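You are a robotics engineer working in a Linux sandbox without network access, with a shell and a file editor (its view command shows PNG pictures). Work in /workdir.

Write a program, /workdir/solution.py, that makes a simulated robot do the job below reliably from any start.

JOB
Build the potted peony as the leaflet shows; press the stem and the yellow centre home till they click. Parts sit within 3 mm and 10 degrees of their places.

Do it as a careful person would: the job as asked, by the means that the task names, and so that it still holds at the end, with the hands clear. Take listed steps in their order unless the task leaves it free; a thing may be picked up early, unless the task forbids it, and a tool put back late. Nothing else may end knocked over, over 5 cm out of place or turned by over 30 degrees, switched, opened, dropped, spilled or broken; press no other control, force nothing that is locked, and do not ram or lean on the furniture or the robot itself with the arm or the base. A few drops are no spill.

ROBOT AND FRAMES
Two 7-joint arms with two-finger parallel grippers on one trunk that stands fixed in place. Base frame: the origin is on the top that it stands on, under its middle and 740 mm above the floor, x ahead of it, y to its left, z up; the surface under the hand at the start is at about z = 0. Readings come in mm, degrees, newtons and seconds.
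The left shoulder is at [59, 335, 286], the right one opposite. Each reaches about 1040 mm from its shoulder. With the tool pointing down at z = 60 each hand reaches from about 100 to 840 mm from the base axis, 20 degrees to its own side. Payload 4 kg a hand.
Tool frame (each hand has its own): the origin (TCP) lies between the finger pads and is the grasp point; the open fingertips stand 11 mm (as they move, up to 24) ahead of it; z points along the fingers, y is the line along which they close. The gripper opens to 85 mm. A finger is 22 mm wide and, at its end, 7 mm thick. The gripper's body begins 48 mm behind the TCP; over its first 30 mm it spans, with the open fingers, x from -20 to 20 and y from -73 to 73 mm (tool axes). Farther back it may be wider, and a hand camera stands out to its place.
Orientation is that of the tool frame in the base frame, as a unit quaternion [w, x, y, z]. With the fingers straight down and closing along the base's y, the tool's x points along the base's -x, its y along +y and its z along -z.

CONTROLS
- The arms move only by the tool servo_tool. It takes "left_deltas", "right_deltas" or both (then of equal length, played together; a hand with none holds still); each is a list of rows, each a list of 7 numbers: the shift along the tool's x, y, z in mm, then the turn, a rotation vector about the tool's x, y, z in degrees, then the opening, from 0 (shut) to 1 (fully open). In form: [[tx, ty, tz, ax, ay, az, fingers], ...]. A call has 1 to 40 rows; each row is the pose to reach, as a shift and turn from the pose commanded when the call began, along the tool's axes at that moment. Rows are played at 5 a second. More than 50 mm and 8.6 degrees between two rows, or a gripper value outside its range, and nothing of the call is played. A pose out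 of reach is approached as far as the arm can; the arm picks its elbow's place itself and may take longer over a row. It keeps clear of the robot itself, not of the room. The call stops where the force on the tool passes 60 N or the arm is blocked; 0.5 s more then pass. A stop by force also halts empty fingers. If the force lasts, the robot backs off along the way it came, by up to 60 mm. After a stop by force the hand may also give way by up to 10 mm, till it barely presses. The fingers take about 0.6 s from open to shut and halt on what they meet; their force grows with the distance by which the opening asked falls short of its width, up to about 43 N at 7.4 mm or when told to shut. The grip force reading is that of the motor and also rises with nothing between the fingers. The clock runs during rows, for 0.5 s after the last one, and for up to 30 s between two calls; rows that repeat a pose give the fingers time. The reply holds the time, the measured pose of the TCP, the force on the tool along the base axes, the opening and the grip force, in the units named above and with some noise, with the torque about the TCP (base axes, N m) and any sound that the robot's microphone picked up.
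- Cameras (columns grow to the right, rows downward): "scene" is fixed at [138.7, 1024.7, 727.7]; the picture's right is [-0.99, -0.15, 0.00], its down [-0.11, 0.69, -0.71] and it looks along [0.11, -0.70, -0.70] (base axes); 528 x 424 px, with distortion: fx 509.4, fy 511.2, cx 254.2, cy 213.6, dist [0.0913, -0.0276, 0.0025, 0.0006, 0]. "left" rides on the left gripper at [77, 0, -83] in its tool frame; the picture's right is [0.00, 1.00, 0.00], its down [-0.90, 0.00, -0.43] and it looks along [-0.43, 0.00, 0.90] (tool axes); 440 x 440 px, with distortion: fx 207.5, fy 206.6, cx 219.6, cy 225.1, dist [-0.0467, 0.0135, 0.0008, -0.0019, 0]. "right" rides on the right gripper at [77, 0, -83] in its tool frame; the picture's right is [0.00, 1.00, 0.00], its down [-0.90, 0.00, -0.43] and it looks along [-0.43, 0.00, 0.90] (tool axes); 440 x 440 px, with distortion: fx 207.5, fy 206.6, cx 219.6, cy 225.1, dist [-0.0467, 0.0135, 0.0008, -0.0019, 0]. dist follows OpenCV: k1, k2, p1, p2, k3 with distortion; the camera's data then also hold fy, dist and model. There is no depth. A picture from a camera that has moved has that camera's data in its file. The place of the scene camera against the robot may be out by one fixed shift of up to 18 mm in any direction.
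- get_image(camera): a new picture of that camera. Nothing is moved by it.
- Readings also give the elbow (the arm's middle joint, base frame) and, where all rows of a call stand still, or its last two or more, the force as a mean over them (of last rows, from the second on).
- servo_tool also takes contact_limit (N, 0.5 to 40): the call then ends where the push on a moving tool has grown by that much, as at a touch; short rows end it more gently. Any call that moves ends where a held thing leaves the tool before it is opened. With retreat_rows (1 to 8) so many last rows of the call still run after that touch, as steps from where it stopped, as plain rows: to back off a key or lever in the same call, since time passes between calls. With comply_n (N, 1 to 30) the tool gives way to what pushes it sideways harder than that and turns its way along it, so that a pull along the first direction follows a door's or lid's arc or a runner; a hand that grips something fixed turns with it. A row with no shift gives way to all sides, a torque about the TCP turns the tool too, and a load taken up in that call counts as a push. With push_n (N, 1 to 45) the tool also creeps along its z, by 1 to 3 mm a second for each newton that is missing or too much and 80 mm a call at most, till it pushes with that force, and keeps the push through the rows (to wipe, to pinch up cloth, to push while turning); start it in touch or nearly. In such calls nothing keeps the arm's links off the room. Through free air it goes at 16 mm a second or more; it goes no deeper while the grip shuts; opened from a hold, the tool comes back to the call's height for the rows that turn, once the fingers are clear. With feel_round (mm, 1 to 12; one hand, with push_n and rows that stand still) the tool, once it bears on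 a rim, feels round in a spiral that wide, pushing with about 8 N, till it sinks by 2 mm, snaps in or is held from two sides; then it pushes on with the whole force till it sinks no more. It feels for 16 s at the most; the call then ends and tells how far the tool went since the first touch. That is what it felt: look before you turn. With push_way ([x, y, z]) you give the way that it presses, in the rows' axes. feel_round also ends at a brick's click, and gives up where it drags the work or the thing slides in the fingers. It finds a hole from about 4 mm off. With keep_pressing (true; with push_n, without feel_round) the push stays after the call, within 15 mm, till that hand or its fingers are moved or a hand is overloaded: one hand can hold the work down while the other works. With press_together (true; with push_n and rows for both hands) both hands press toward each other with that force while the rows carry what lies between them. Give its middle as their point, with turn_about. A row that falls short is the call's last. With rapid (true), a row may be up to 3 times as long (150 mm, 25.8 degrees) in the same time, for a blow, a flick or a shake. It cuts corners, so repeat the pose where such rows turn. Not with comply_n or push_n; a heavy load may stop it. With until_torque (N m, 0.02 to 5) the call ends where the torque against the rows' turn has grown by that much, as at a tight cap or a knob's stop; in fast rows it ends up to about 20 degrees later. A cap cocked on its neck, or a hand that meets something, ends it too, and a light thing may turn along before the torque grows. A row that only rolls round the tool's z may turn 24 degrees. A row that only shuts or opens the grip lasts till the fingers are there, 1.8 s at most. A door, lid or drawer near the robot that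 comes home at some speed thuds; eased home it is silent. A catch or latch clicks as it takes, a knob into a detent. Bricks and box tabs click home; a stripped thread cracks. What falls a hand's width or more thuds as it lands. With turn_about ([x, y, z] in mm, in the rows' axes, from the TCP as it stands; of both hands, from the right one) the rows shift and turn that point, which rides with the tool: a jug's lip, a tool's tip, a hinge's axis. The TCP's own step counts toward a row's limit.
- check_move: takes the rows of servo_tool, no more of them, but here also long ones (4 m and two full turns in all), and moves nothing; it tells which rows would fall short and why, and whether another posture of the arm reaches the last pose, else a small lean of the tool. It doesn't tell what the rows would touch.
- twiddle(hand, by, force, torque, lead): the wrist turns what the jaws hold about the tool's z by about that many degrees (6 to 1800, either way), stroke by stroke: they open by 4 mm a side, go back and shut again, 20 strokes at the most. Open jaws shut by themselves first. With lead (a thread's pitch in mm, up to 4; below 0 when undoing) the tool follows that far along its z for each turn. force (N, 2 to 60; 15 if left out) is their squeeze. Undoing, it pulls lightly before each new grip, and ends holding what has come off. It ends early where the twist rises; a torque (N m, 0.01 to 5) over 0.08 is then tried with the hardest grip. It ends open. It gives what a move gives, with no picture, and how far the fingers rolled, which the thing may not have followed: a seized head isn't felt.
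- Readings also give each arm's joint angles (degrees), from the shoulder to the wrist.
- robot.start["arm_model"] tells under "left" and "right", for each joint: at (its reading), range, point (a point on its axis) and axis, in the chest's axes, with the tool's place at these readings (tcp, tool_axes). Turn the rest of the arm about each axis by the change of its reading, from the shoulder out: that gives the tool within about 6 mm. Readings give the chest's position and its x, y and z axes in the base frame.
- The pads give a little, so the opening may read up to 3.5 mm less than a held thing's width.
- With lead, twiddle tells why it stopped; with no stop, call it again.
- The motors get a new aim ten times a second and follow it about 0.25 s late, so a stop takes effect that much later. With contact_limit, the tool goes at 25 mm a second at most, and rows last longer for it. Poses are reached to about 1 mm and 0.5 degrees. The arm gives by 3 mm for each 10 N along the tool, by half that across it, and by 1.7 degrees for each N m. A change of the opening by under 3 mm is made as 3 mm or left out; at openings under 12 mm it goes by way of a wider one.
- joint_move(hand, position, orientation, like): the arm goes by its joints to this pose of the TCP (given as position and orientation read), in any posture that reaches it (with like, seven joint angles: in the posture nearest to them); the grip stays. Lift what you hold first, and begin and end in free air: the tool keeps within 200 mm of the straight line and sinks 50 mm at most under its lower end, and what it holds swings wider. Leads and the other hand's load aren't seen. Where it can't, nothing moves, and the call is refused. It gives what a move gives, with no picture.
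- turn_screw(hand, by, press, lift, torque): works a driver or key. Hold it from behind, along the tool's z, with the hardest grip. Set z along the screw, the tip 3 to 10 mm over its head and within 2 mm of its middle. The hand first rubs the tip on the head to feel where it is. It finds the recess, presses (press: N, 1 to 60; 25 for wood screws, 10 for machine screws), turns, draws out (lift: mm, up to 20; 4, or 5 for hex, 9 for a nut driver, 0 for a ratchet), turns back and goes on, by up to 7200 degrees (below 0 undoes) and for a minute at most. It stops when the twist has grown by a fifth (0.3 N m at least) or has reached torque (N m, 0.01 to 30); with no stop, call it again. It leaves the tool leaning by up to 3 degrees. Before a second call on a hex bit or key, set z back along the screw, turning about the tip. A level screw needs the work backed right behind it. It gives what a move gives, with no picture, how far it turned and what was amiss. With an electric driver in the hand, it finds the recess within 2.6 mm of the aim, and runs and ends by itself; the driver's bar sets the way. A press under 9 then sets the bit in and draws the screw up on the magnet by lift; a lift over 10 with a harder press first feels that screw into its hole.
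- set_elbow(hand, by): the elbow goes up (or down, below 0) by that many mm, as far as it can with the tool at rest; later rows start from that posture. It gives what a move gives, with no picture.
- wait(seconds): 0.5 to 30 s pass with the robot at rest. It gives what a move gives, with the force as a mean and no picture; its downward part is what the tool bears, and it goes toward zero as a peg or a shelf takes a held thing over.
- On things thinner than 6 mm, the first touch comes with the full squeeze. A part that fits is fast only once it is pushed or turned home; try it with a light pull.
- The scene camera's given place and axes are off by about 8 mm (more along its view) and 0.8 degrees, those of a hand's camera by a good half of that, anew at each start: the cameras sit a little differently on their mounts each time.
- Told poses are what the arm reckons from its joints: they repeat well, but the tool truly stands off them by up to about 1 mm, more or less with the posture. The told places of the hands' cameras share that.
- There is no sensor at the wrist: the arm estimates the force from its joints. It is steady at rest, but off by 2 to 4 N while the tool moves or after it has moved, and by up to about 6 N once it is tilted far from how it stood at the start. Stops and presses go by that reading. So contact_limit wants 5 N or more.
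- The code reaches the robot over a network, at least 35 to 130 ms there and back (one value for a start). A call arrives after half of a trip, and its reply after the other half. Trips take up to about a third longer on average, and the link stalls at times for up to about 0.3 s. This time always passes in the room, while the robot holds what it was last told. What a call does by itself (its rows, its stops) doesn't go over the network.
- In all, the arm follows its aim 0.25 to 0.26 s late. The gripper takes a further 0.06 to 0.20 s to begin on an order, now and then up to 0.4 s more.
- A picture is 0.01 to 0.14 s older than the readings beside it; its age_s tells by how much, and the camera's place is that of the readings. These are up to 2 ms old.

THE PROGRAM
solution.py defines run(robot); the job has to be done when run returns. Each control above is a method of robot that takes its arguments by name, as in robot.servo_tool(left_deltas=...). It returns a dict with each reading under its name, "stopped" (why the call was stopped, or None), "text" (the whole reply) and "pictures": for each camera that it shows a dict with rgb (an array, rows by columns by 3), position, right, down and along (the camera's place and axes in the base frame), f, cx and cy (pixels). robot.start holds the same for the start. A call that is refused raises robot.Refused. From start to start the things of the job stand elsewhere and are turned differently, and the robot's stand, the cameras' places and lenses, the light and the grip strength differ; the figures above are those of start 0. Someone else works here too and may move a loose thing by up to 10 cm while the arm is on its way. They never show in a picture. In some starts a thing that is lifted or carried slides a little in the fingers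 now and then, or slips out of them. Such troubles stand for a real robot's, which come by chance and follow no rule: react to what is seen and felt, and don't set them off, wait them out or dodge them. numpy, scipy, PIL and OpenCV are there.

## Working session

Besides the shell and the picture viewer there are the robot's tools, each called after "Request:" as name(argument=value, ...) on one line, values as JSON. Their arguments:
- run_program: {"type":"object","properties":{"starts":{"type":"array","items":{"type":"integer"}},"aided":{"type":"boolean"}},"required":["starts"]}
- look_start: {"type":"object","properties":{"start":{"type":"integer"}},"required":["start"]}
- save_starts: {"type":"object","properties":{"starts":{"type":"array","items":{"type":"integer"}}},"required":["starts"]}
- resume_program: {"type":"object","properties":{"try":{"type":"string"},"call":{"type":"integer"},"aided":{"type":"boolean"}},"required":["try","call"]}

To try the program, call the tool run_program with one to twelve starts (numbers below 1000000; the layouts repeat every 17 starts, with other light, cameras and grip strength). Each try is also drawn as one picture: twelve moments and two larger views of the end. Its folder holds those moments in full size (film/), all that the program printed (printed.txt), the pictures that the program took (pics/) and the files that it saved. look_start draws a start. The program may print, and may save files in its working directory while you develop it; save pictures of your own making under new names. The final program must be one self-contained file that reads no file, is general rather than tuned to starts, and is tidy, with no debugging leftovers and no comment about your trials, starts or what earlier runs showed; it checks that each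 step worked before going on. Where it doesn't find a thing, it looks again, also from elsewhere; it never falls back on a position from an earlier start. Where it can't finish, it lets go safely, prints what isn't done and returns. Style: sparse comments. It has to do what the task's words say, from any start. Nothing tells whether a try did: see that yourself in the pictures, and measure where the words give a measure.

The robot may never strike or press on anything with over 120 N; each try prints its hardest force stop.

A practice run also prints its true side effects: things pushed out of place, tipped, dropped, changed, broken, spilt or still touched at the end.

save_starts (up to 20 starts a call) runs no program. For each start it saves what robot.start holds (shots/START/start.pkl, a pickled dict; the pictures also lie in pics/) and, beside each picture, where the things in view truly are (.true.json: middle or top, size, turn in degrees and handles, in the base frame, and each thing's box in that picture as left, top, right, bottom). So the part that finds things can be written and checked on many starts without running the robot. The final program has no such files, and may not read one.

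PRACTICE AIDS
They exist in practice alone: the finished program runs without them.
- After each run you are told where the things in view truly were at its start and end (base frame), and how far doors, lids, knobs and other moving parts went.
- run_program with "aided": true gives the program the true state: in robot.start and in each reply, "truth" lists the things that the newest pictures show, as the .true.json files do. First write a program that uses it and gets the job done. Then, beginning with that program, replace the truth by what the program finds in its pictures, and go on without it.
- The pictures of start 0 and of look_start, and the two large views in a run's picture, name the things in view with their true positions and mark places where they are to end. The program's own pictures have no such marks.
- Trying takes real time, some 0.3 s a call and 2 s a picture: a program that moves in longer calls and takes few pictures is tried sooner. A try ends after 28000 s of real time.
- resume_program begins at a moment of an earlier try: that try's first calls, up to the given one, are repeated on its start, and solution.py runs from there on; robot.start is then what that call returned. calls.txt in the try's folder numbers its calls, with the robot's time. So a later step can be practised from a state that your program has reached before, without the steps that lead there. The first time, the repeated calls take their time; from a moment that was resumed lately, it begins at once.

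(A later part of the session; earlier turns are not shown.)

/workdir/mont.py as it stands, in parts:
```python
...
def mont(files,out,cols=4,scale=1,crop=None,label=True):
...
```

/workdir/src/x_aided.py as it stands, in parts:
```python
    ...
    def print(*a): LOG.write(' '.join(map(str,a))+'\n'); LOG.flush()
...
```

```bash
cd /workdir && cat src/x_aided.py
```

```text
import pickle
OFF,OFFA=-3.2,0
np.set_printoptions(precision=1,suppress=True,linewidth=200)
# name: hub height, radius, height, tilt, corner z, corner lead, approach opening, grip opening
PARTS={'large leaf ring':(22,72,22,35,11,3,26,0),'green stem sleeve':(30,9,30,35,12,6,28,0),'small leaf ring':(22,50,22,30,11,3,26,0),
'green calyx':(30,26,30,30,25.5,1,24,0),'large petal ring':(10,57,26,30,4,2,22,0),'medium petal ring':(10,49,28,30,4,2,22,0),'small petal ring':(10,39,28,30,4,2,22,0),
'tiny petal ring':(10,27,24,30,7,4,66,0),'yellow flower centre':(27,12,27,30,11,6,33,0)}
def grasp_pose(c,head,tilt,zc,a,op):
    R=tool(head,tilt)
    return at(c,zc)-a*level(head)-R@np.array([11,0,finger_tip(op)]),R
def aim(target,head,tilt,elev,dist,side=0):
    R=tool(head,tilt); e=np.radians(elev)
    return target-dist*(np.cos(e)*level(head)-np.sin(e)*UP)+side*level(head+90)-R@CAMERA_AT,R
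def run(robot):
    LOG=open('log.txt','w')
    def print(*a): LOG.write(' '.join(map(str,a))+'\n'); LOG.flush()
    L,Rr=Arm(robot,'left'),Arm(robot,'right')
    T={t['name']:t for t in robot.start['truth']}; log=[]
    def snap(tag):
        r=robot.get_image(camera='left'); pic=r['pictures']['left']
        for t in r['truth']: T[t['name']]=t
        log.append(dict(tag=tag,pic=pic,p=L.p,R=L.R,op=L.opening,truth=r['truth'],T=dict(T)))
        return {t['name']:t for t in r['truth']}
    def say(tag,st=None): print(f"{L.reply['t']:.0f} {tag}: p",L.p,'F',L.read('wrist_force'),'op',L.opening,'q',L.read('joint angles').round().astype(int),(st or '')[:60],L.heard); L.heard=''
    def C(n):
        c=np.array(T[n]['centre'],float)
        if n=='small leaf ring': c+=OFF*level(T[n]['yaw']+OFFA)
        return c
    note=L.note
    def note2(r):
        if r['stopped'] and 'changed by as much' not in r['stopped'] or 'heard' in r['text']: print('   !! t',r['t'],r['left_position'],r['left_opening'],r['stopped'],[l for l in r['text'].split('\n') if l.startswith('heard')])
        return note(r)
    L.note=note2
    def obst(skip=()):
        o=[[60,330,55,330],[60,-330,55,400],[-20,0,70,400]]
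        if 'peony leaflet' in T:
            lx,ly,_=T['peony leaflet']['centre']
            o+=[[lx-96+22+dx,y,22,min(270,2*dx+40)] for dx in range(0,170,20) for y in np.arange(-195,200,30)+ly]
        for n,t in T.items():
            if n in skip or 'leaflet' in n or 'board' in n: continue
            o.append([*t['centre'][:2],max(t['size'][:2])/2*(1.4 if 'block' in n else 1),t['foot_top_z'][1]])
        return np.array(o,float)
    def choose(f,o,op,pref=None):
        best=None; az=bearing(f(0)[0][0]-L.shoulder)
        for rel in range(-320,-35,10):
            poses=f(az+rel)
            room=min(L.posture(p,R)[1] for p,R in poses); cl=min(L.clearance(p,R,o,op) for p,R in poses)
            wall=min(((490+c[:,2]/2-c[:,0])*.89-r).min() for c,r in [L.body(*x) for x in poses])
            sc=min(room,20)+3*min(room,5)+min(cl,30)+3*min(cl,8)+.5*min(wall,15)-(0 if pref is None else abs(wrap(az+rel-pref))/30)
            if best is None or sc>best[0]: best=(sc,az+rel,rel,round(room),round(cl),round(wall))
        print('   heading',best[2:]); return best[1]
    def held(tag,n):
        t=snap(tag).get(n)
        if t:
            c=np.array([*t['centre'][:2],np.mean(t['foot_top_z'])]); print('   ',L.reply['t'],tag,'in hand',L.R.T@(c-L.p),'tilt',t['tilt'],'op',L.opening)
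        else: print('   ',tag,'not seen')
    try:
        c=Rr.polar(Rr.p,Rr.R); Rr.move(at(Rr.p,380)); Rr.travel(*Rr.pose([330,-55,380,-60,0]),np.array([[0,0,0,0.]]))
        L.move(at(L.p,330))
        for k,(y,hd) in enumerate([(690,-90),(510,-95),(330,-110),(150,-130),(-30,-150)]):
            R=tool(hd); L.travel(np.array([365,y,420.])-R@CAMERA_AT,R,obst()); snap('survey%d'%k); say('survey')
        pot=C('mossy clay pot'); az=bearing(pot-L.shoulder)
        for k,(rel,tilt,el) in enumerate([(-280,0,90),(-280,25,50),(-180,0,90),(-180,25,55),(-80,0,90),(-80,25,50)]):
            for d in range(170,400,10):
                ps=aim(at(pot,82),az+rel,tilt,el,d)
                if L.lift_needed(*ps,obst(),None)<=0: break
            L.travel(*ps,obst()); snap('cal%d'%k); say('cal %d'%d)
        n='flower stem'; s=C(n); L.asked=30
        h=choose(lambda h:[(at(s,175),tool(h))],obst([n]),30,bearing(s-L.shoulder)-100); R=tool(h)
        L.travel(at(s,250)+60*level(h+90),R,obst()); L.right_elbow(); snap('stem_a'); L.move(at(s,250)-60*level(h+90),R); snap('stem_b'); s=C(n)
        L.move(at(s,250),R); L.settle(at(s,240),R); snap('stem_c'); s=C(n); L.settle(at(s,240),R)
        L.move(at(s,175),R,step=20); L.grip(0); held('stem_grip',n)
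        L.move(at(s,225),R,step=12); held('stem_lift',n)
        pot=C('mossy clay pot'); R=tool(bearing(pot-L.shoulder)-100)
        load=[[0,0,z,10] for z in (40,80,120,160)]
        L.travel(at(pot,270)+90*R[:,1],R,obst([n]),load); held('stem_near',n); pot=C('mossy clay pot')
        L.move(at(pot,260),R); L.settle(at(pot,260),R); held('stem_over',n); L.settle(L.p+at(C('mossy clay pot')-C(n),0),R)
        say('insert',L.move(L.p-50*UP,R,step=4,contact_limit=7))
        for i in range(11):
            L.rows([[0,0,2,0,0,0]])
            if 'snap' in L.heard: break
        say('pressed'); L.grip(30); L.move(at(L.p,300)); snap('stem_done'); seat=94
        for n,(H,rad,top,tilt,zc,a,op,gop) in PARTS.items():
            tag=n.replace(' ','_'); print(n); L.asked=op
            for k in range(3):
                c=C(n)
                f=lambda h:[grasp_pose(c,h,tilt,zc,a,op),aim(at(c,H),h,tilt,58,150,-50),aim(at(c,H),h,tilt,58,150,50)]
                h=choose(f,obst([n]),op,bearing(c-L.shoulder)-120); (p,R),look,look2=f(h)
                L.travel(*look,obst()); L.right_elbow(); snap(tag+'_far'); L.travel(*look2,obst()); snap(tag+'_far2')
                if apart(C(n),c)>2: print('   MOVED',c,C(n)); continue
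                L.travel(p+(top-zc+12)*UP,R,obst([n])); L.settle(p+(top-zc+12)*UP,R); snap(tag+'_hover')
                if apart(C(n),c)>2: print('   MOVED late',c,C(n)); continue
                break
            st=L.move(p,R,step=4,contact_limit=6); print('   short by %.1f'%(L.p[2]-p[2]),st and st[:20])
            L.grip(gop); held(tag+'_grip',n); off=L.R.T@(at(c,0)-L.p)
            L.move(L.p+35*UP,R,step=12); held(tag+'_lift',n)
            if L.opening<5: say('LOST'); robot.wait(seconds=2); L.move(at(L.p,380)); L.move(L.p,tool(h)); print('   lost',snap(tag+'_lost').get(n)); continue
            pot=C('flower stem'); load=[[*(off+R.T@(14*UP+max(rad-16,0)*level(b))),16] for b in range(0,360,45)]
            f=lambda h:[(at(pot,z)+y*level(h+90)-tool(h,tilt)@off,tool(h,tilt)) for z,y in ((seat,0),(255,0),(275,70),(275,-70))]
            h=choose(f,obst([n,'flower stem']),20,bearing(pot-L.shoulder)-110); poses=f(h); R=poses[0][1]
            try: L.travel(*poses[2],obst([n]),load,step=40)
            except Trouble as e: print('TROUBLE',e)
            held(tag+'_a',n)
            if L.opening<5: say('LOST'); robot.wait(seconds=2); L.move(at(L.p,380)); L.move(L.p,tool(h)); print('   lost',snap(tag+'_lost').get(n)); continue
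            L.move(*poses[3]); held(tag+'_b',n)
            if L.opening<5: say('LOST'); robot.wait(seconds=2); L.move(at(L.p,380)); L.move(L.p,tool(h)); print('   lost',snap(tag+'_lost').get(n)); continue
            if apart(pot,C('flower stem'))>2: print('   POT MOVED',pot,C('flower stem'))
            pot=C('flower stem'); poses=f(h)
            L.move(poses[1][0]+10*UP,R); L.settle(*poses[1]); held(tag+'_over',n); print('   error',C(n)-C('flower stem'))
            st=L.move(poses[0][0]+(8 if 'tiny' in n else -3)*UP,R,step=5,contact_limit=6); say('down; foot %.1f'%(L.p+L.R@off)[2],st); snap(tag+'_seat')
            L.grip(L.opening+6); L.move(L.p+18*UP-5*level(h),step=10); L.move(L.p-60*R[:,2]); L.move(at(L.p,max(L.p[2],310))); t=snap(tag+'_done').get(n)
            print('   left',t and (t['centre'],t['tilt'],t['foot_top_z']),'stem',C('flower stem'))
            seat+=H
        else:
            pot=C('flower stem'); R=tool(h); L.grip(0); L.move(at(pot,305),R); L.settle(at(pot,300),R)
            say('touch',L.move(at(pot,280),R,step=3,contact_limit=6))
            for i in range(11):
                L.rows([[0,0,2,0,0,0]])
                if 'snap' in L.heard: break
            say('pressed'); L.move(at(pot,340)); t=snap('end').get(n); print(t)
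    except Trouble as e: print('TROUBLE',e); say('')
    pickle.dump(log,open('log.pkl','wb'))
```

```bash
cd /workdir && grep -n -B3 -A6 "TROUBLE" runs/011_start7/log.txt | cut -c1-260; echo ======; cut -c1-230 runs/011_start14/log.txt | sed -n 18,45p; echo =====;  cut -c1-230 runs/011_start10/log.txt | tail -12
```

```text
31-   left ([451.0, 118.0, 105.0], 0, [94.0, 116.0]) stem [451. 118. 152.]
32-green stem sleeve
33-   heading (-230, 20, 10, -16)
34:TROUBLE stopped on the way: fell short
35-116 : p [501.2 109.3 236.4] F [-0.3 -1.9 -1.7] op 28.4 q [ 16  57 -16  39   1 118 -22]  
======
   !! t 64.3 [263.0, 217.2, 223.2] 8.1 None ['heard: snap']
64 pressed: p [263.  217.2 223.2] F [ 0.4 -0.3 13.3] op 8.1 q [ 21  -4  -7 127  -1  57 -78]  heard: snap
large leaf ring
   heading (-120, 47, 77, 79)
   short by -0.8 None
    79.3 large_leaf_ring_grip in hand [ 8.   0.5 24.4] tilt 0 op 17.2
    80.6 large_leaf_ring_lift in hand [ 8.5  0.2 24.2] tilt 1 op 17.2
   heading (-110, 22, 39, 164)
    85.0 large_leaf_ring_a in hand [11.6 -0.2 19.6] tilt 0 op 16.4
    86.7 large_leaf_ring_b in hand [11.3  0.1 20.1] tilt 1 op 16.4
    91.8 large_leaf_ring_over in hand [11.7 -0.  19.6] tilt 1 op 16.4
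   error [  4.   4. 116.]
93 down; foot 247.7: p [269.2 222.3 283.2] F [1.6 0.2 1.6] op 16.4 q [ -1  11   0 111 -21  88 -32] stopped in row 3 (left hand): the force on the tool changed  
   !! t 96.5 [298.0, 248.0, 350.7] 22.9 None ['heard: thud, thud']
   left ([321.0, 372.0, 11.0], 179, [-1.0, 23.0]) stem [263. 217. 152.]
green stem sleeve
   heading (-150, 19, 0, 163)
   short by -0.3 None
    113.5 green_stem_sleeve_grip in hand [ 3.7 -0.1 23.9] tilt 0 op 16.9
    114.8 green_stem_sleeve_lift in hand [ 3.7 -0.5 23.8] tilt 1 op 16.9
   heading (-110, 22, 62, 171)
    117.8 green_stem_sleeve_a in hand [ 3.1 -0.4 23.2] tilt 0 op 16.9
    119.5 green_stem_sleeve_b in hand [ 2.8  0.3 23.4] tilt 0 op 16.9
    124.8 green_stem_sleeve_over in hand [ 3.6  0.1 24.2] tilt 0 op 16.9
   error [ -1.   0. 118.]
131 down; foot 112.5: p [271.7 224.  149.2] F [ 0.2 -1.8  0.9] op 16.9 q [ -1  25   0 122 -23  64 -22]  heard: thud, thud
   left ([262.0, 217.0, 109.0], 0, [94.0, 124.0]) stem [263. 217. 152.]
small leaf ring
=====
   heading (-110, 27, 1, 187)
    333.6 tiny_petal_ring_a in hand [ 5.6 -0.8 14.4] tilt 1 op 53.6
    335.2 tiny_petal_ring_b in hand [ 5.6 -1.1 14.6] tilt 1 op 53.6
    339.5 tiny_petal_ring_over in hand [ 4.8 -0.4 14.7] tilt 1 op 53.6
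   error [ -1.  -1. 115.]
342 down; foot 205.5: p [317.2 321.9 233.1] F [ 0.1 -0.9  0.1] op 53.6 q [-41  15 -22 114 -18  73 -40]  
   left ([315.0, 319.0, 210.0], 0, [198.0, 222.0]) stem [316. 320. 152.]
yellow flower centre
   heading (-230, 5, -43, 203)
   !! t 351.7 [232.3, 363.4, 143.8] 32.8 stopped in row 4 (left hand): the force on the tool passed its limit at 123 N (the readings are from after the stop); the commanded pose is now the measured one []
TROUBLE stopped on the way: stopped in row 4 (left hand): the force on the tool passed its limit at 123 N (the readings are from after the stop); the commanded pose is now the measured one
352 : p [232.3 363.4 143.8] F [-4.5  1.2 -0.4] op 32.8 q [-21  17 -49 138  33  56   4]  
```

```bash
cd /workdir && cut -c1-230 runs/011_start10/log.txt | sed -n 18,70p; ls runs/011_start10 runs/011_start10/film; cat mont.py
```

```text
   !! t 65.7 [316.6, 319.3, 223.0] 8.1 None ['heard: snap']
66 pressed: p [316.6 319.3 223. ] F [-3.6 -0.1 17.1] op 8.1 q [-14   0 -16 124   0  56 -80]  heard: snap
large leaf ring
   heading (-120, 33, 81, 24)
   short by 0.2 None
    83.8 large_leaf_ring_grip in hand [ 8.4 -0.2 24.8] tilt 0 op 16.4
    85.0 large_leaf_ring_lift in hand [ 8.6  0.3 24.6] tilt 1 op 16.4
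   heading (-110, 23, 39, 159)
    88.7 large_leaf_ring_a in hand [10.   0.4 20.8] tilt 3 op 16.4
    90.3 large_leaf_ring_b in hand [11.3  0.8 18.7] tilt 7 op 16.4
    92.5 large_leaf_ring_over in hand [11.4  0.1 18.5] tilt 7 op 16.4
   error [  2.   6. 118.]
94 down; foot 245.3: p [318.2 327.6 281.4] F [0.2 1.4 1.6] op 16.4 q [-37  14 -13 108 -20  86 -37] stopped in row 4 (left hand): the force on the tool changed  
   !! t 95.1 [318.1, 327.5, 281.2] 22.8 None ['heard: thud']
   left ([315.0, 320.0, 105.0], 0, [94.0, 116.0]) stem [316. 320. 152.]
green stem sleeve
   heading (-110, 34, 32, 246)
   short by 0.5 None
    109.1 green_stem_sleeve_grip in hand [ 4.8 -0.1 24.1] tilt 0 op 16.8
    110.3 green_stem_sleeve_lift in hand [ 4.4  0.2 23.8] tilt 0 op 16.8
   heading (-110, 23, 29, 168)
    114.2 green_stem_sleeve_a in hand [ 4.8  0.5 23.9] tilt 0 op 16.8
    115.8 green_stem_sleeve_b in hand [ 4.9  0.5 24.3] tilt 0 op 16.8
    120.7 green_stem_sleeve_over in hand [ 4.2  0.3 24. ] tilt 1 op 16.4
   error [  0.  -1. 119.]
127 down; foot 115.9: p [319.4 329.5 153.5] F [-1.1 -0.2  0.1] op 16.4 q [-33  26  -9 119 -21  63 -29] stopped in row 29 (left hand): the force on the tool changed heard: thud
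   left ([315.0, 320.0, 131.0], 0, [116.0, 146.0]) stem [316. 320. 152.]
small leaf ring
   heading (-140, 27, 31, 171)
   short by 0.6 None
    146.9 small_leaf_ring_grip in hand [10.6  3.5 23.9] tilt 0 op 16.8
    148.1 small_leaf_ring_lift in hand [10.4  3.6 23.4] tilt 1 op 16.8
   heading (-110, 25, 29, 191)
    152.1 small_leaf_ring_a in hand [ 9.7  3.3 24.2] tilt 1 op 16.8
    153.7 small_leaf_ring_b in hand [10.6  3.6 23.5] tilt 1 op 16.8
    158.2 small_leaf_ring_over in hand [10.3  2.9 23.5] tilt 0 op 16.8
   error [ -0.2   0.9 114. ]
164 down; foot 146.0: p [317.4 323.3 183. ] F [-1.4  0.6  0. ] op 16.8 q [ -6  19  22 120 -27  70 -23] stopped in row 23 (left hand): the force on the tool changed 
   left ([320.0, 320.0, 157.0], 0, [146.0, 168.0]) stem [316. 320. 152.]
green calyx
   heading (-120, 54, 44, 170)
   short by 0.3 None
    183.3 green_calyx_grip in hand [15.7  0.1 33.1] tilt 1 op 16.8
   !! t 184.5 [262.1, 587.1, 86.0] 0.0 stopped in row 3 (left hand): the held thing left the tool; the commanded pose is now the measured one []
    184.5 green_calyx_lift in hand [33.9  0.3 62.4] tilt 0 op 0.0
184 LOST: p [262.1 587.1  86. ] F [-0.9 -1.2 -1.9] op 0.0 q [-70  37   1 110 -23  58 -24]  
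   lost {'name': 'green calyx', 'centre': [263.0, 586.0, 15.0], 'size': [52.0, 45.0, 30.0], 'yaw': -3.0, 'tilt': 0, 'foot_top_z': [0.0, 30.0]}
large petal ring
   heading (-320, 35, 69, 3)
   short by 1.6 None
    216.3 large_petal_ring_grip in hand [ 5.  -2.2 17.7] tilt 0 op 17.6
    217.5 large_petal_ring_lift in hand [ 4.6 -2.2 17.7] tilt 0 op 17.6
   heading (-110, 27, 22, 188)
runs/011_start10:
calls.txt
film
film.png
log.pkl
log.txt
pics
printed.txt
solution.py

runs/011_start10/film:
00_0s.png
01_23s.png
02_41s.png
03_63s.png
04_80s.png
05_108s.png
06_127s.png
07_164s.png
08_196s.png
09_247s.png
10_291s.png
11_352s.png
import cv2,numpy as np,sys
def mont(files,out,cols=4,scale=1,crop=None,label=True):
    ims=[]
    for f in files:
        im=cv2.imread(f) if isinstance(f,str) else f
        if crop: im=im[crop[1]:crop[3],crop[0]:crop[2]]
        im=cv2.resize(im,None,fx=scale,fy=scale,interpolation=cv2.INTER_CUBIC)
        if label and isinstance(f,str): cv2.putText(im,f.split('/')[-1][:-4],(3,14),0,0.45,(0,255,255),1)
        ims.append(im)
    H=max(i.shape[0] for i in ims);W=max(i.shape[1] for i in ims)
    ims=[cv2.copyMakeBorder(i,0,H-i.shape[0],0,W-i.shape[1],0) for i in ims]
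    while len(ims)%cols: ims.append(ims[0]*0)
    cv2.imwrite(out,np.vstack([np.hstack(ims[r:r+cols]) for r in range(0,len(ims),cols)]))
```

```bash
cd /workdir && grep -H "MOVED" runs/01*/log.txt runs/009*/log.txt 2>/dev/null| cut -c1-200; grep -H -c "in hand" runs/01*/log.txt; cat > ld.py <<'E'
import pickle,numpy as np,cv2,glob
np.set_printoptions(precision=2,suppress=True,linewidth=200)
def load(run):
    return pickle.load(open(f'/workdir/runs/{run}/log.pkl','rb'))
def bgr(e): return np.ascontiguousarray(e['pic']['rgb'][:,:,::-1])
def lab(im,t):
    im=im.copy(); cv2.putText(im,t,(3,14),0,0.45,(0,255,255),1); return im
E
python3 -c "
from ld import *; from mont import mont
L=load('011_start12'); print([e['tag'] for e in L])
mont([lab(bgr(e),e['tag']) for e in L if e['tag'].startswith(('survey','cal','stem_a'))],'v/m.png',4)
"
```

```text
runs/010_start0/log.txt:49
runs/010_start1/log.txt:49
runs/010_start2/log.txt:49
runs/010_start5/log.txt:49
runs/010_start6/log.txt:49
runs/010_start8/log.txt:49
runs/011_start10/log.txt:41
runs/011_start11/log.txt:49
runs/011_start12/log.txt:49
runs/011_start13/log.txt:46
runs/011_start14/log.txt:49
runs/011_start15/log.txt:49
runs/011_start16/log.txt:49
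runs/011_start4/log.txt:49
runs/011_start7/log.txt:9
runs/011_start9/log.txt:49
['survey0', 'survey1', 'survey2', 'survey3', 'survey4', 'cal0', 'cal1', 'cal2', 'cal3', 'cal4', 'cal5', 'stem_a', 'stem_b', 'stem_c', 'stem_grip', 'stem_lift', 'stem_near', 'stem_over', 'stem_done', 'large_leaf_ring_far', 'large_leaf_ring_far2', 'large_leaf_ring_hover', 'large_leaf_ring_grip', 'large_leaf_ring_lift', 'large_leaf_ring_a', 'large_leaf_ring_b', 'large_leaf_ring_over', 'large_leaf_ring_seat', 'large_leaf_ring_done', 'green_stem_sleeve_far', 'green_stem_sleeve_far2', 'green_stem_sleeve_hover', 'green_stem_sleeve_grip', 'green_stem_sleeve_lift', 'green_stem_sleeve_a', 'green_stem_sleeve_b', 'green_stem_sleeve_over', 'green_stem_sleeve_seat', 'green_stem_sleeve_done', 'small_leaf_ring_far', 'small_leaf_ring_far2', 'small_leaf_ring_hover', 'small_leaf_ring_grip', 'small_leaf_ring_lift', 'small_leaf_ring_a', 'small_leaf_ring_b', 'small_leaf_ring_over', 'small_leaf_ring_seat', 'small_leaf_ring_done', 'green_calyx_far', 'green_calyx_far2', 'green_calyx_hover', 'green_calyx_grip', 'green_calyx_lift', 'green_calyx_a', 'green_calyx_b', 'green_calyx_over', 'green_calyx_seat', 'green_calyx_done', 'large_petal_ring_far', 'large_petal_ring_far2', 'large_petal_ring_hover', 'large_petal_ring_grip', 'large_petal_ring_lift', 'large_petal_ring_a', 'large_petal_ring_b', 'large_petal_ring_over', 'large_petal_ring_seat', 'large_petal_ring_done', 'medium_petal_ring_far', 'medium_petal_ring_far2', 'medium_petal_ring_hover', 'medium_petal_ring_grip', 'medium_petal_ring_lift', 'medium_petal_ring_a', 'medium_petal_ring_b', 'medium_petal_ring_over', 'medium_petal_ring_seat', 'medium_petal_ring_done', 'small_petal_ring_far', 'small_petal_ring_far2', 'small_petal_ring_hover', 'small_petal_ring_grip', 'small_petal_ring_lift',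 'small_petal_ring_a', 'small_petal_ring_b', 'small_petal_ring_over', 'small_petal_ring_seat', 'small_petal_ring_done', 'tiny_petal_ring_far', 'tiny_petal_ring_far2', 'tiny_petal_ring_hover', 'tiny_petal_ring_grip', 'tiny_petal_ring_lift', 'tiny_petal_ring_a', 'tiny_petal_ring_b', 'tiny_petal_ring_over', 'tiny_petal_ring_seat', 'tiny_petal_ring_done', 'yellow_flower_centre_far', 'yellow_flower_centre_far2', 'yellow_flower_centre_hover', 'yellow_flower_centre_grip', 'yellow_flower_centre_lift', 'yellow_flower_centre_a', 'yellow_flower_centre_b', 'yellow_flower_centre_over', 'yellow_flower_centre_seat', 'yellow_flower_centre_done', 'end']
```

View /workdir/v/m.png

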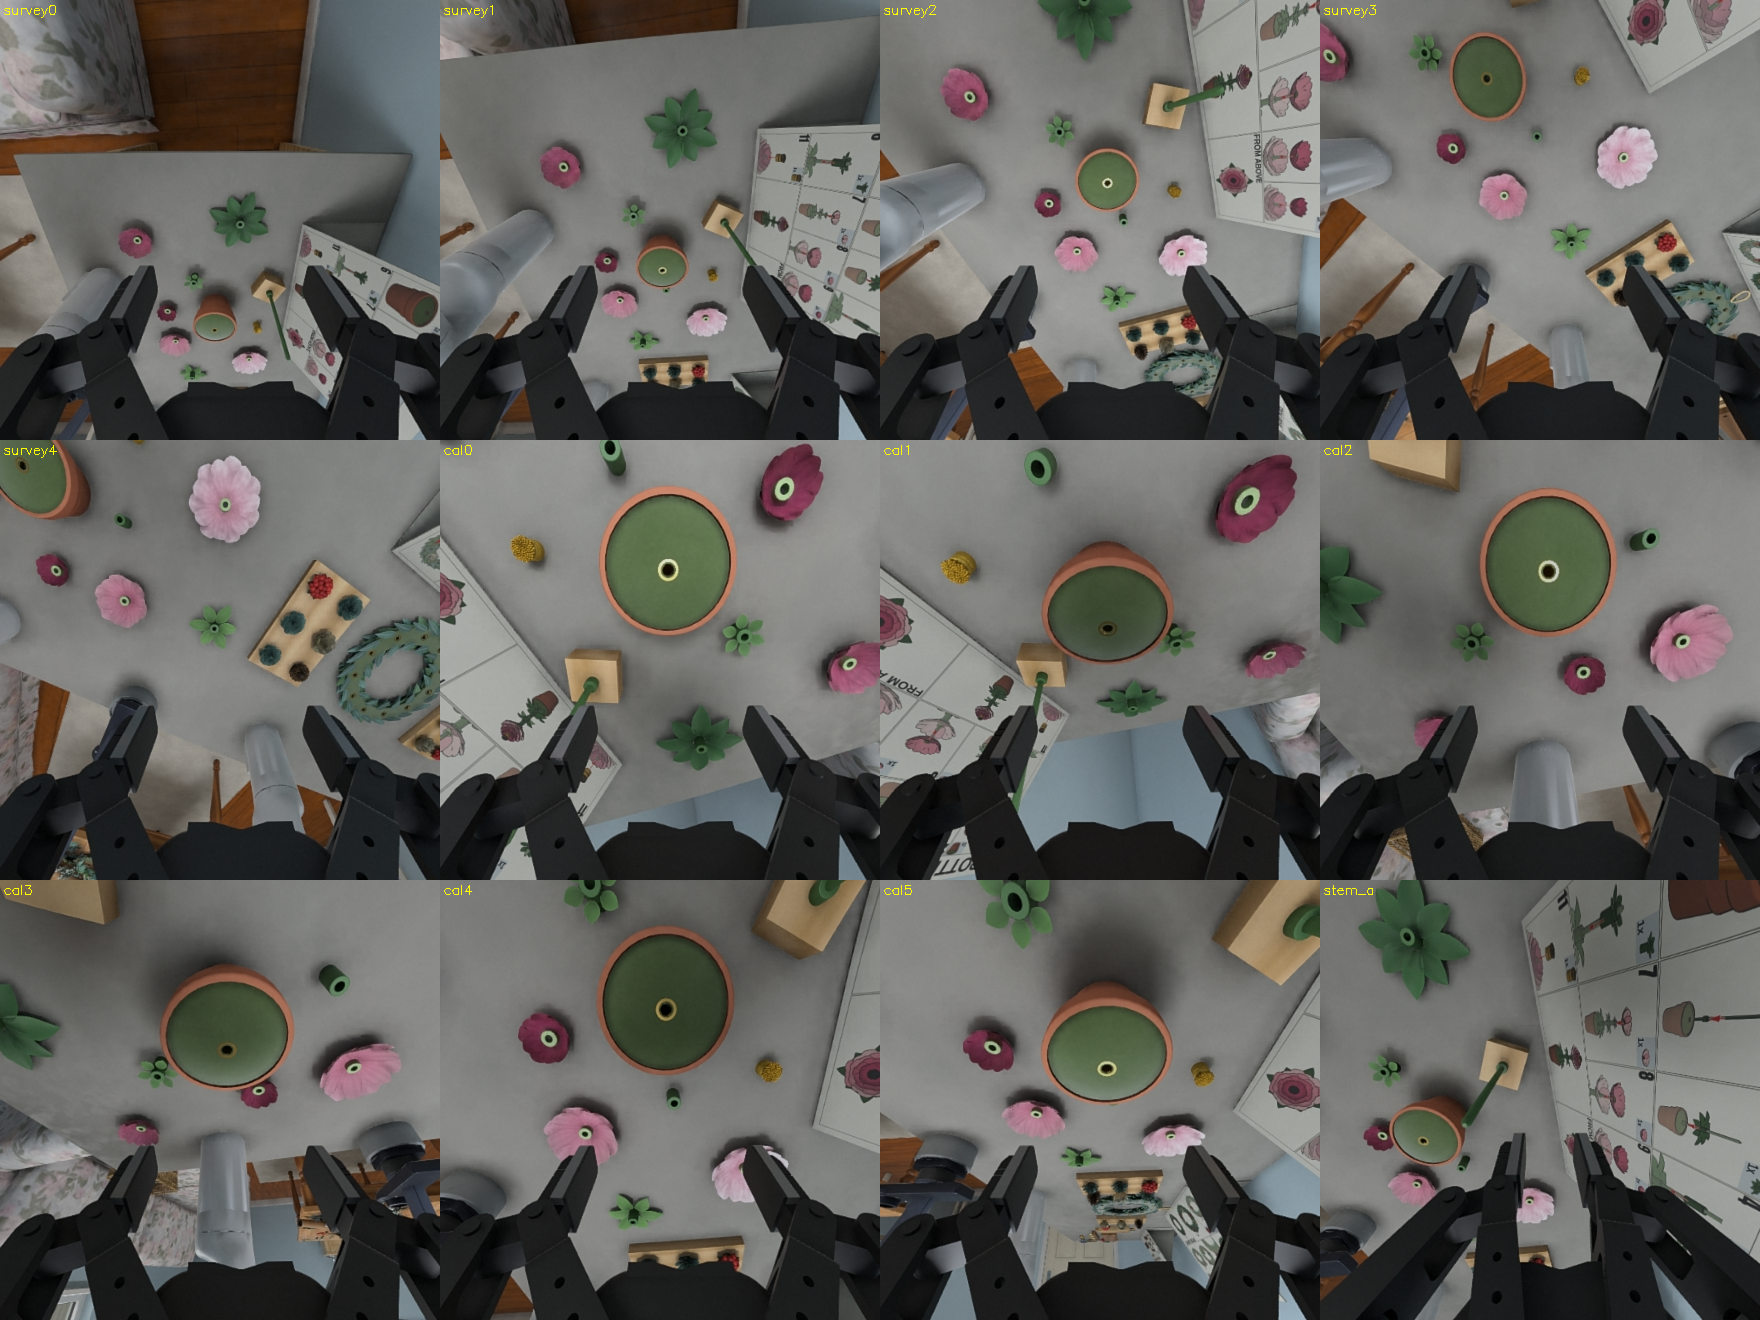

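```bash
cd /workdir && python3 -c "
from ld import *; from mont import mont
L=load('011_start14'); D={e['tag']:e for e in L}
ims=[]
for n in ['large_leaf_ring','green_stem_sleeve','green_calyx','large_petal_ring','small_petal_ring','tiny_petal_ring']:
    for t in ['far','hover','grip','a','over']:
        ims.append(lab(bgr(D[n+'_'+t])[60:380,60:380],n[:11]+t))
mont(ims,'v/m.png',5)
ims=[]
for r in sorted(glob.glob('runs/01*'))+['runs/009_start3']:
    L=load(r[5:]); D={e['tag']:e for e in L}
    ims.append(lab(cv2.resize(bgr(D['survey2'])[:330],None,fx=.7,fy=.7,interpolation=cv2.INTER_AREA),r[5:]))
mont(ims,'v/m2.png',6)
"
```

```text
(no output)
```

View /workdir/v/m.png

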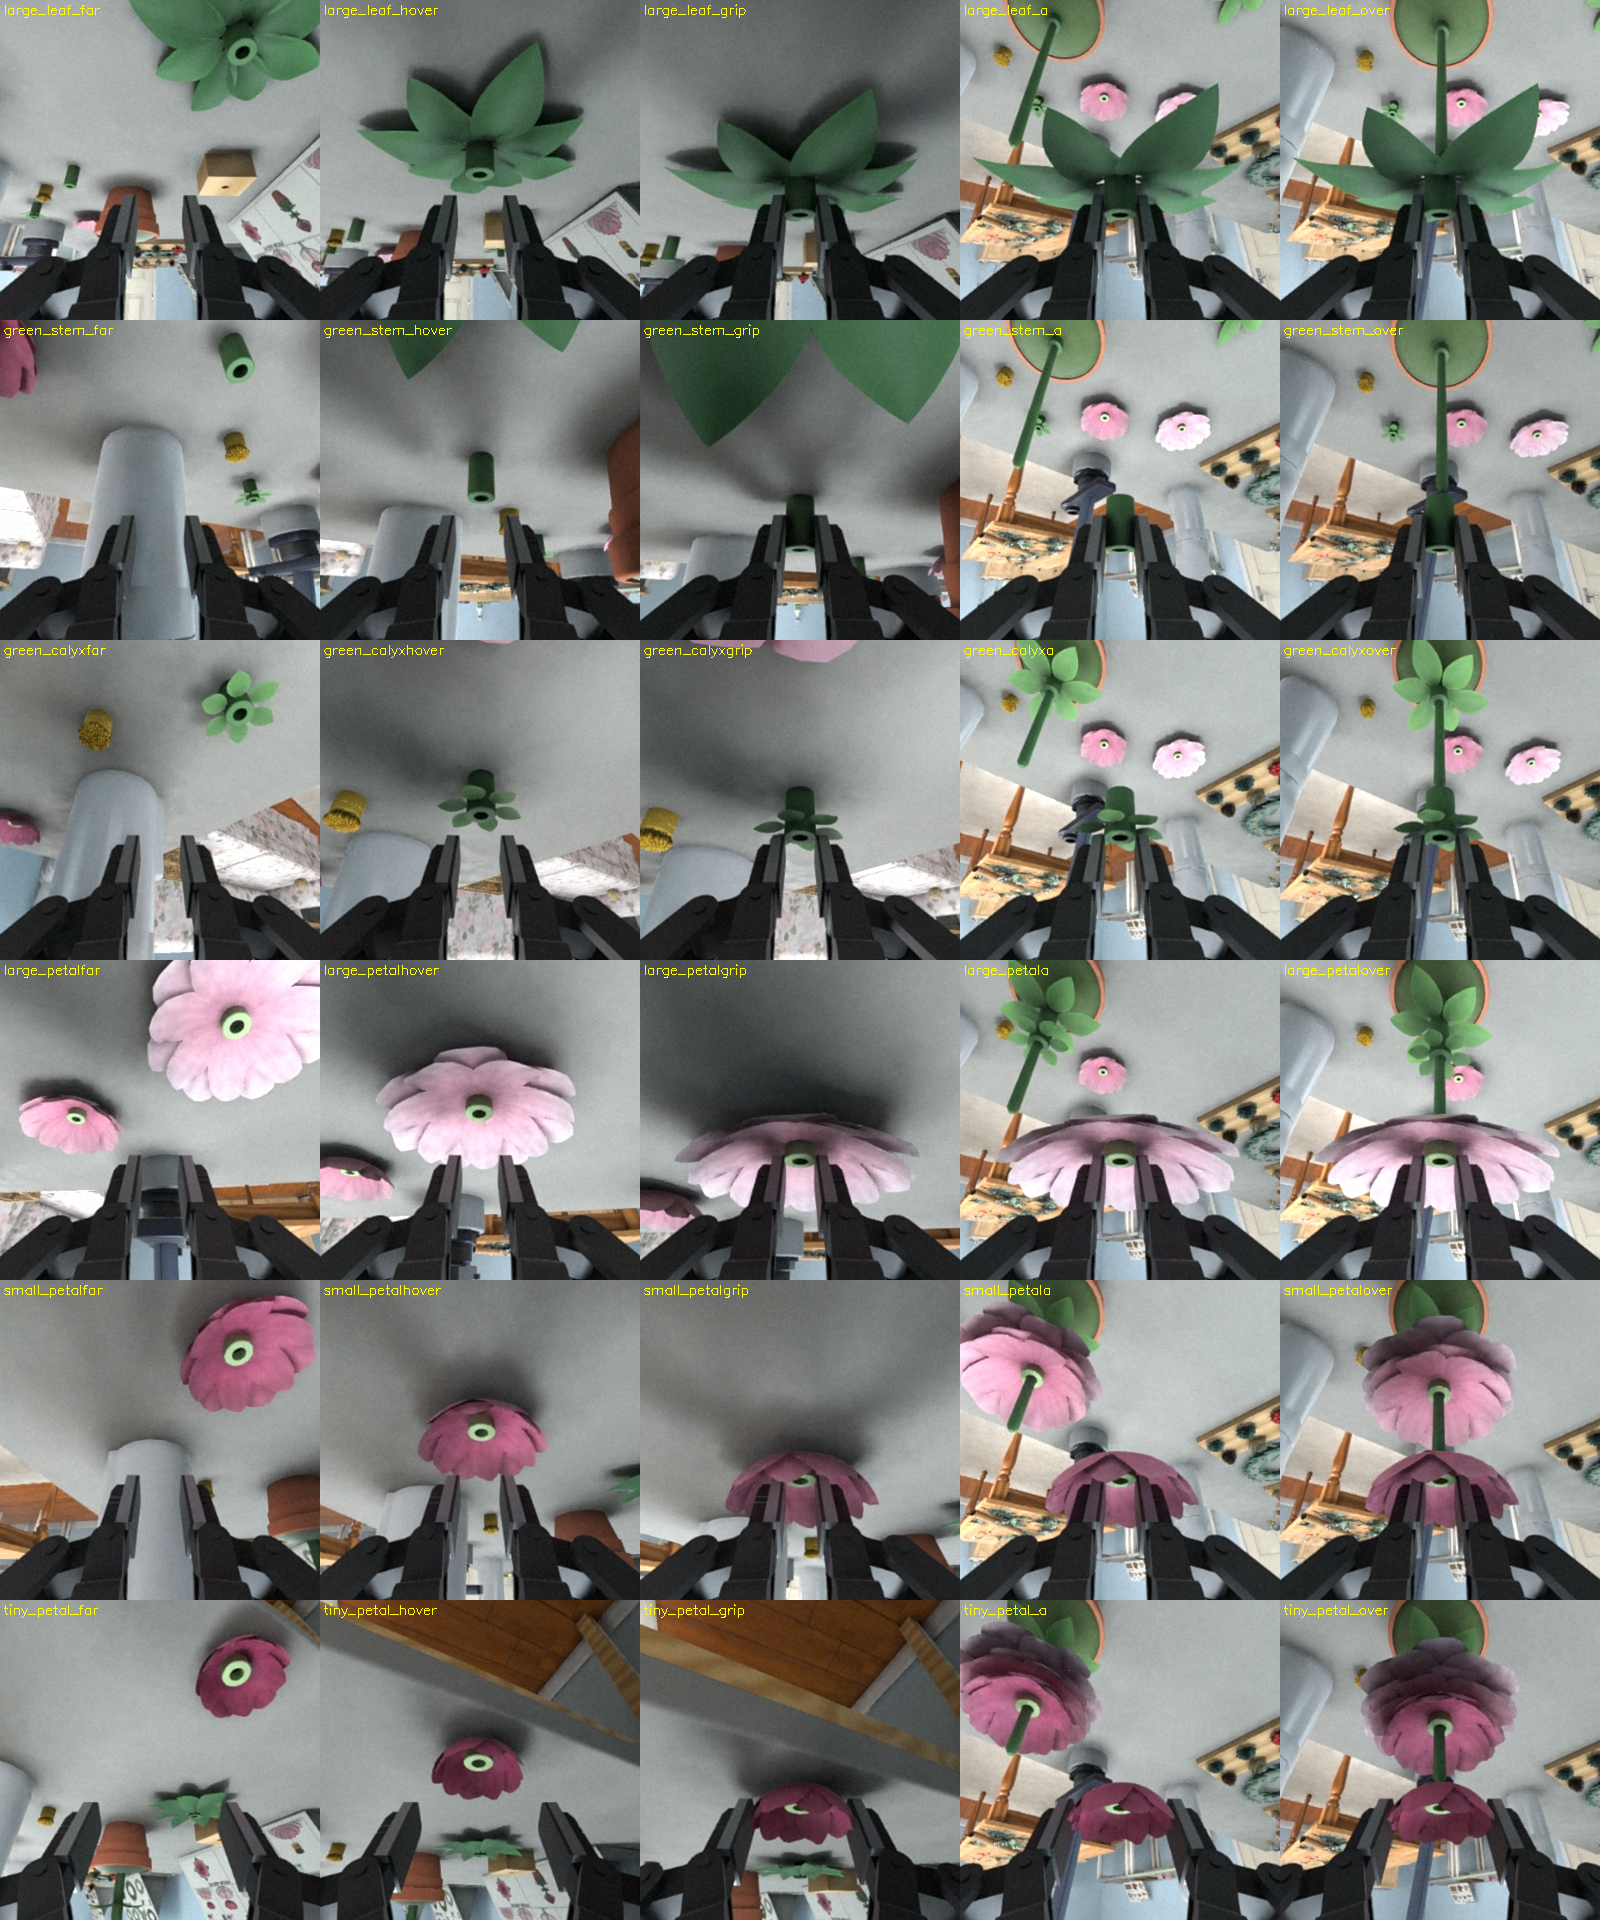

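View /workdir/v/m2.png

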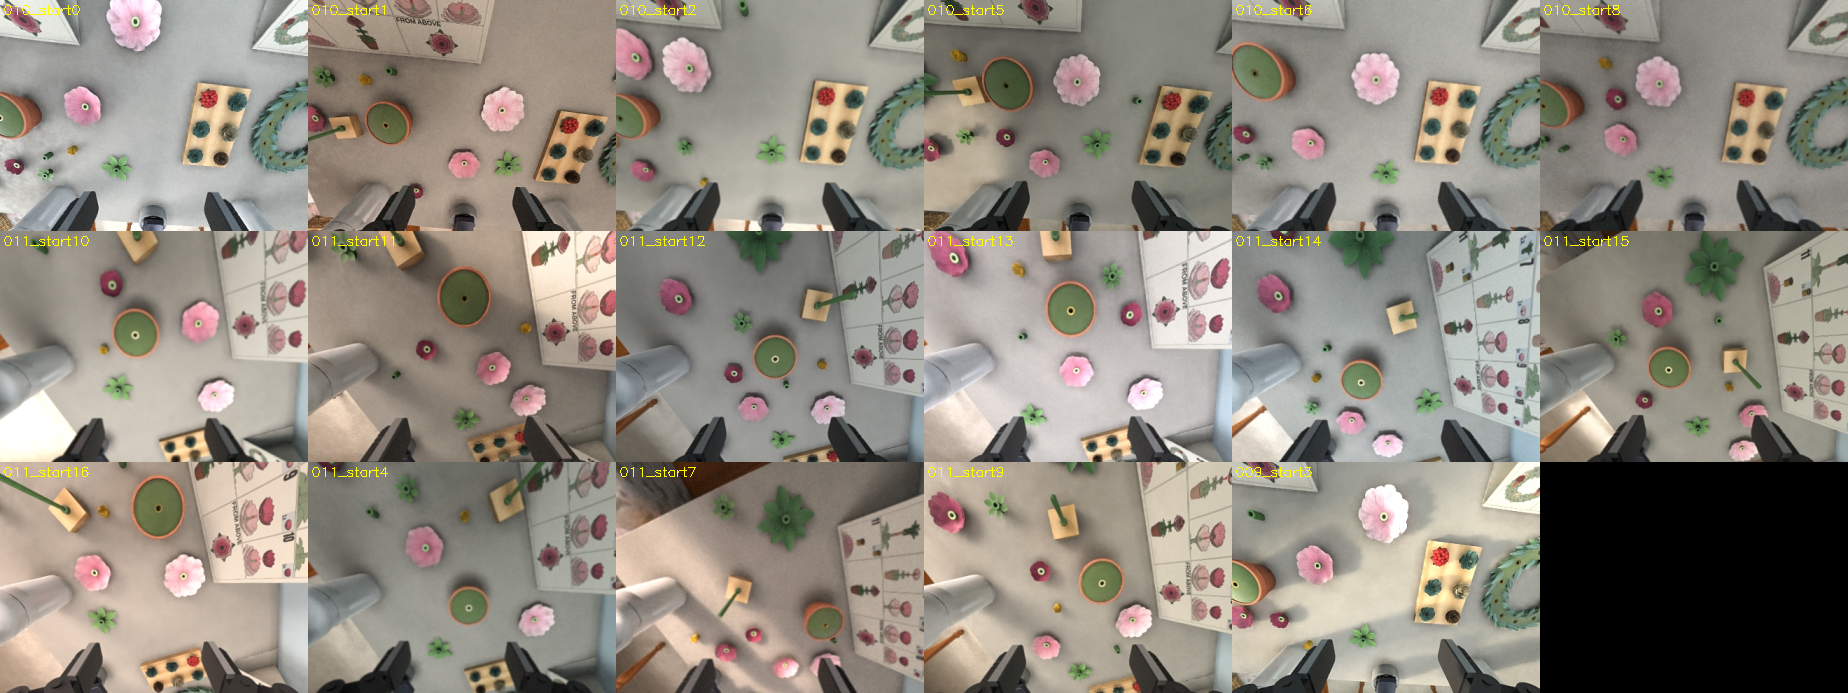

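```bash
cd /workdir && cat > t.py <<'E'
from ld import *
for r in sorted(glob.glob('runs/01*'))+['runs/009_start3']:
    L=load(r[5:]); D={e['tag']:e for e in L}; out=[]
    for n in ['flower stem','large leaf ring','green stem sleeve','small leaf ring','green calyx','large petal ring','medium petal ring','small petal ring','tiny petal ring','yellow flower centre']:
        tag='stem' if n=='flower stem' else n.replace(' ','_'); v=[]
        for s in ['grip','lift','a','b','near','over']:
            e=D.get(tag+'_'+s)
            if e is None or (tag=='stem' and s in 'ab'): continue
            t={x['name']:x for x in e['truth']}.get(n)
            if t is None: continue
            c=np.array([*t['centre'][:2],np.mean(t['foot_top_z'])]); v.append((s,e['R'].T@(c-e['p']),t['tilt'],e['op']))
        if v and max(np.linalg.norm(x[1]-v[0][1]) for x in v)>2.2 or v and max(x[2] for x in v)>3: print(r[5:],n,[(s,(p-v[0][1]).round(1).tolist(),t,o) for s,p,t,o in v])
E
python3 t.py; cat runs/011_start13/log.txt | tail -8 | cut -c1-250; head -c 1500 runs/011_start13/calls.txt
```

```text
010_start0 green calyx [('grip', [0.0, 0.0, 0.0], 4, 17.3), ('lift', [0.5, -0.0, -0.3], 5, 17.3), ('a', [0.2, 0.2, -0.2], 5, 17.3), ('b', [-0.0, 0.2, 0.1], 5, 17.3), ('over', [0.1, 0.2, -0.2], 5, 17.3)]
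010_start0 large petal ring [('grip', [0.0, 0.0, 0.0], 1, 17.7), ('lift', [0.5, 0.8, -0.7], 1, 17.7), ('a', [0.0, 0.5, -0.0], 3, 17.7), ('b', [-0.5, 0.2, 0.1], 3, 17.7), ('over', [-0.4, -0.0, -0.2], 4, 17.7)]
010_start1 large leaf ring [('grip', [0.0, 0.0, 0.0], 0, 18.0), ('lift', [-0.8, -0.1, 0.4], 0, 18.0), ('a', [1.2, -0.5, -1.3], 8, 16.8), ('b', [1.5, -0.3, -1.1], 8, 16.8), ('over', [1.7, -1.2, -0.9], 8, 16.8)]
010_start2 green stem sleeve [('grip', [0.0, 0.0, 0.0], 0, 16.8), ('lift', [0.5, -0.2, -0.5], 0, 16.8), ('a', [-0.0, 0.2, 0.2], 5, 16.8), ('b', [0.4, 0.5, -0.3], 5, 16.8), ('over', [0.1, -0.0, -0.2], 5, 16.4)]
010_start8 yellow flower centre [('grip', [0.0, 0.0, 0.0], 0, 23.6), ('lift', [0.7, -0.4, -0.0], 1, 23.6), ('a', [-0.1, -2.2, 1.0], 1, 23.6), ('b', [-0.3, -2.2, 0.6], 1, 23.6), ('over', [-0.3, -2.1, 0.9], 0, 23.6)]
011_start10 large leaf ring [('grip', [0.0, 0.0, 0.0], 0, 16.4), ('lift', [0.1, 0.5, -0.2], 1, 16.4), ('a', [1.6, 0.7, -4.0], 3, 16.4), ('b', [2.8, 1.0, -6.1], 7, 16.4), ('over', [2.9, 0.3, -6.3], 7, 16.4)]
011_start10 green calyx [('grip', [0.0, 0.0, 0.0], 1, 16.8), ('lift', [18.3, 0.1, 29.3], 0, 0.0)]
011_start13 green calyx [('grip', [0.0, 0.0, 0.0], 4, 17.6), ('lift', [0.5, 0.3, -0.5], 4, 17.6), ('a', [-0.1, 0.2, 0.2], 4, 17.6), ('b', [-0.0, 0.6, -0.4], 4, 17.6), ('over', [0.1, 0.9, -0.4], 4, 17.6)]
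011_start13 yellow flower centre [('grip', [0.0, 0.0, 0.0], 0, 0.0), ('lift', [18.1, -0.1, 30.7], 0, 0.0)]
011_start14 large leaf ring [('grip', [0.0, 0.0, 0.0], 0, 17.2), ('lift', [0.4, -0.3, -0.2], 1, 17.2), ('a', [3.5, -0.7, -4.8], 0, 16.4), ('b', [3.2, -0.4, -4.3], 1, 16.4), ('over', [3.7, -0.5, -4.7], 1, 16.4)]
011_start16 tiny petal ring [('grip', [0.0, 0.0, 0.0], 0, 53.6), ('lift', [-0.5, 0.2, 0.2], 0, 53.6), ('a', [-0.4, 1.7, -1.1], 9, 52.4), ('b', [0.1, 1.4, -0.9], 9, 52.4), ('over', [0.0, 1.2, -0.9], 9, 52.4)]
011_start9 tiny petal ring [('grip', [0.0, 0.0, 0.0], 0, 52.8), ('lift', [-0.1, 0.6, -0.4], 0, 52.8), ('a', [-0.1, -0.1, -2.8], 5, 52.8), ('b', [0.2, 0.1, -2.2], 5, 52.8), ('over', [-0.3, 0.1, -2.2], 5, 52.8)]
011_start9 yellow flower centre [('grip', [0.0, 0.0, 0.0], 0, 23.1), ('lift', [-0.5, -0.8, 0.7], 0, 23.1), ('a', [1.0, 0.0, 1.9], 1, 23.1), ('b', [0.9, 0.0, 1.8], 0, 23.1), ('over', [1.3, -0.1, 2.1], 0, 23.1)]
009_start3 large petal ring [('grip', [0.0, 0.0, 0.0], 0, 16.8), ('lift', [-0.1, 0.1, 0.3], 0, 16.8), ('a', [-0.5, -0.4, 0.2], 0, 16.8), ('b', [93.2, -62.8, 234.7], 170, 0.0)]
   short by 0.3 None
    387.8 yellow_flower_centre_grip in hand [ 71.9 -11.4 -15.2] tilt 0 op 0.0
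    389.0 yellow_flower_centre_lift in hand [ 89.9 -11.5  15.5] tilt 0 op 0.0
389 LOST: p [274.6 481.1  72. ] F [-1.1 -0.8 -2. ] op 0.0 q [-62  33   1 128 -35  44 -21]  
   lost {'name': 'yellow flower centre', 'centre': [235.0, 540.0, 13.0], 'size': [24.0, 24.0, 26.0], 'yaw': -86.0, 'tilt': 0, 'foot_top_z': [0.0, 27.0]}
404 touch: p [358.9 351.1 279.3] F [0.3 0.3 0.6] op 0.0 q [ -30    2  -26  110    1   68 -111]  
412 pressed: p [360.2 351.2 273.2] F [-6.2 -0.5 34.9] op 0.0 q [ -30    2  -26  111    1   66 -111]  
{'name': 'yellow flower centre', 'centre': [235.0, 540.0, 13.0], 'size': [24.0, 24.0, 26.0], 'yaw': -86.0, 'tilt': 0, 'foot_top_z': [0.0, 27.0]}
1 0.9 s servo_tool
2 6.0 s servo_tool
3 6.8 s servo_tool
4 9.9 s servo_tool
5 10.0 s get_image
6 11.6 s servo_tool
7 11.7 s get_image
8 13.4 s servo_tool
9 13.4 s get_image
10 15.7 s servo_tool
11 15.8 s get_image
12 17.7 s servo_tool
13 17.7 s get_image
14 23.3 s servo_tool
15 24.1 s servo_tool
16 24.1 s get_image
17 25.5 s servo_tool
18 25.5 s get_image
19 28.9 s servo_tool
20 28.9 s get_image
21 30.4 s servo_tool
22 30.4 s get_image
23 34.0 s servo_tool
24 34.0 s get_image
25 35.7 s servo_tool
26 35.7 s get_image
27 37.8 s servo_tool
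28 40.1 s joint_move
29 40.1 s get_image
30 41.5 s servo_tool
31 41.5 s get_image
32 42.5 s servo_tool
33 43.2 s servo_tool
34 44.0 s servo_tool
35 44.9 s servo_tool
36 45.6 s servo_tool
37 45.7 s get_image
38 46.5 s servo_tool
39 47.2 s servo_tool
40 47.9 s servo_tool
41 48.7 s servo_tool
42 50.0 s servo_tool
43 51.4 s servo_tool
44 51.4 s get_image
45 53.0 s servo_tool
46 53.0 s get_image
47 54.9 s servo_tool
48 55.0 s get_image
49 56.1 s servo_tool
50 56.8 s servo_tool
51 57.6 s servo_tool
52 58.3 s servo_tool
53 59.1 s servo_tool
54 59.1 s get_image
55 59.9 s servo_tool
56 60.6 s servo_tool
57 61.4 s servo_tool
58 62.1 s servo_tool
59 65.0 s servo_tool
60 65.7 s servo_tool
61 66.5 s servo_tool
62 67.2 s servo_tool
63 68.0 s servo_tool
64 68.7 s servo_tool
65 69.5 s servo_tool
66 71.6 s servo_tool
67 72.9 s servo_tool
68 73.0 s get_image
69 76.5 s servo_tool
70 76.5 s get_image
71 78.5 s servo_tool
72 78.5 s get_image
73 80.6 s servo_tool
7
```

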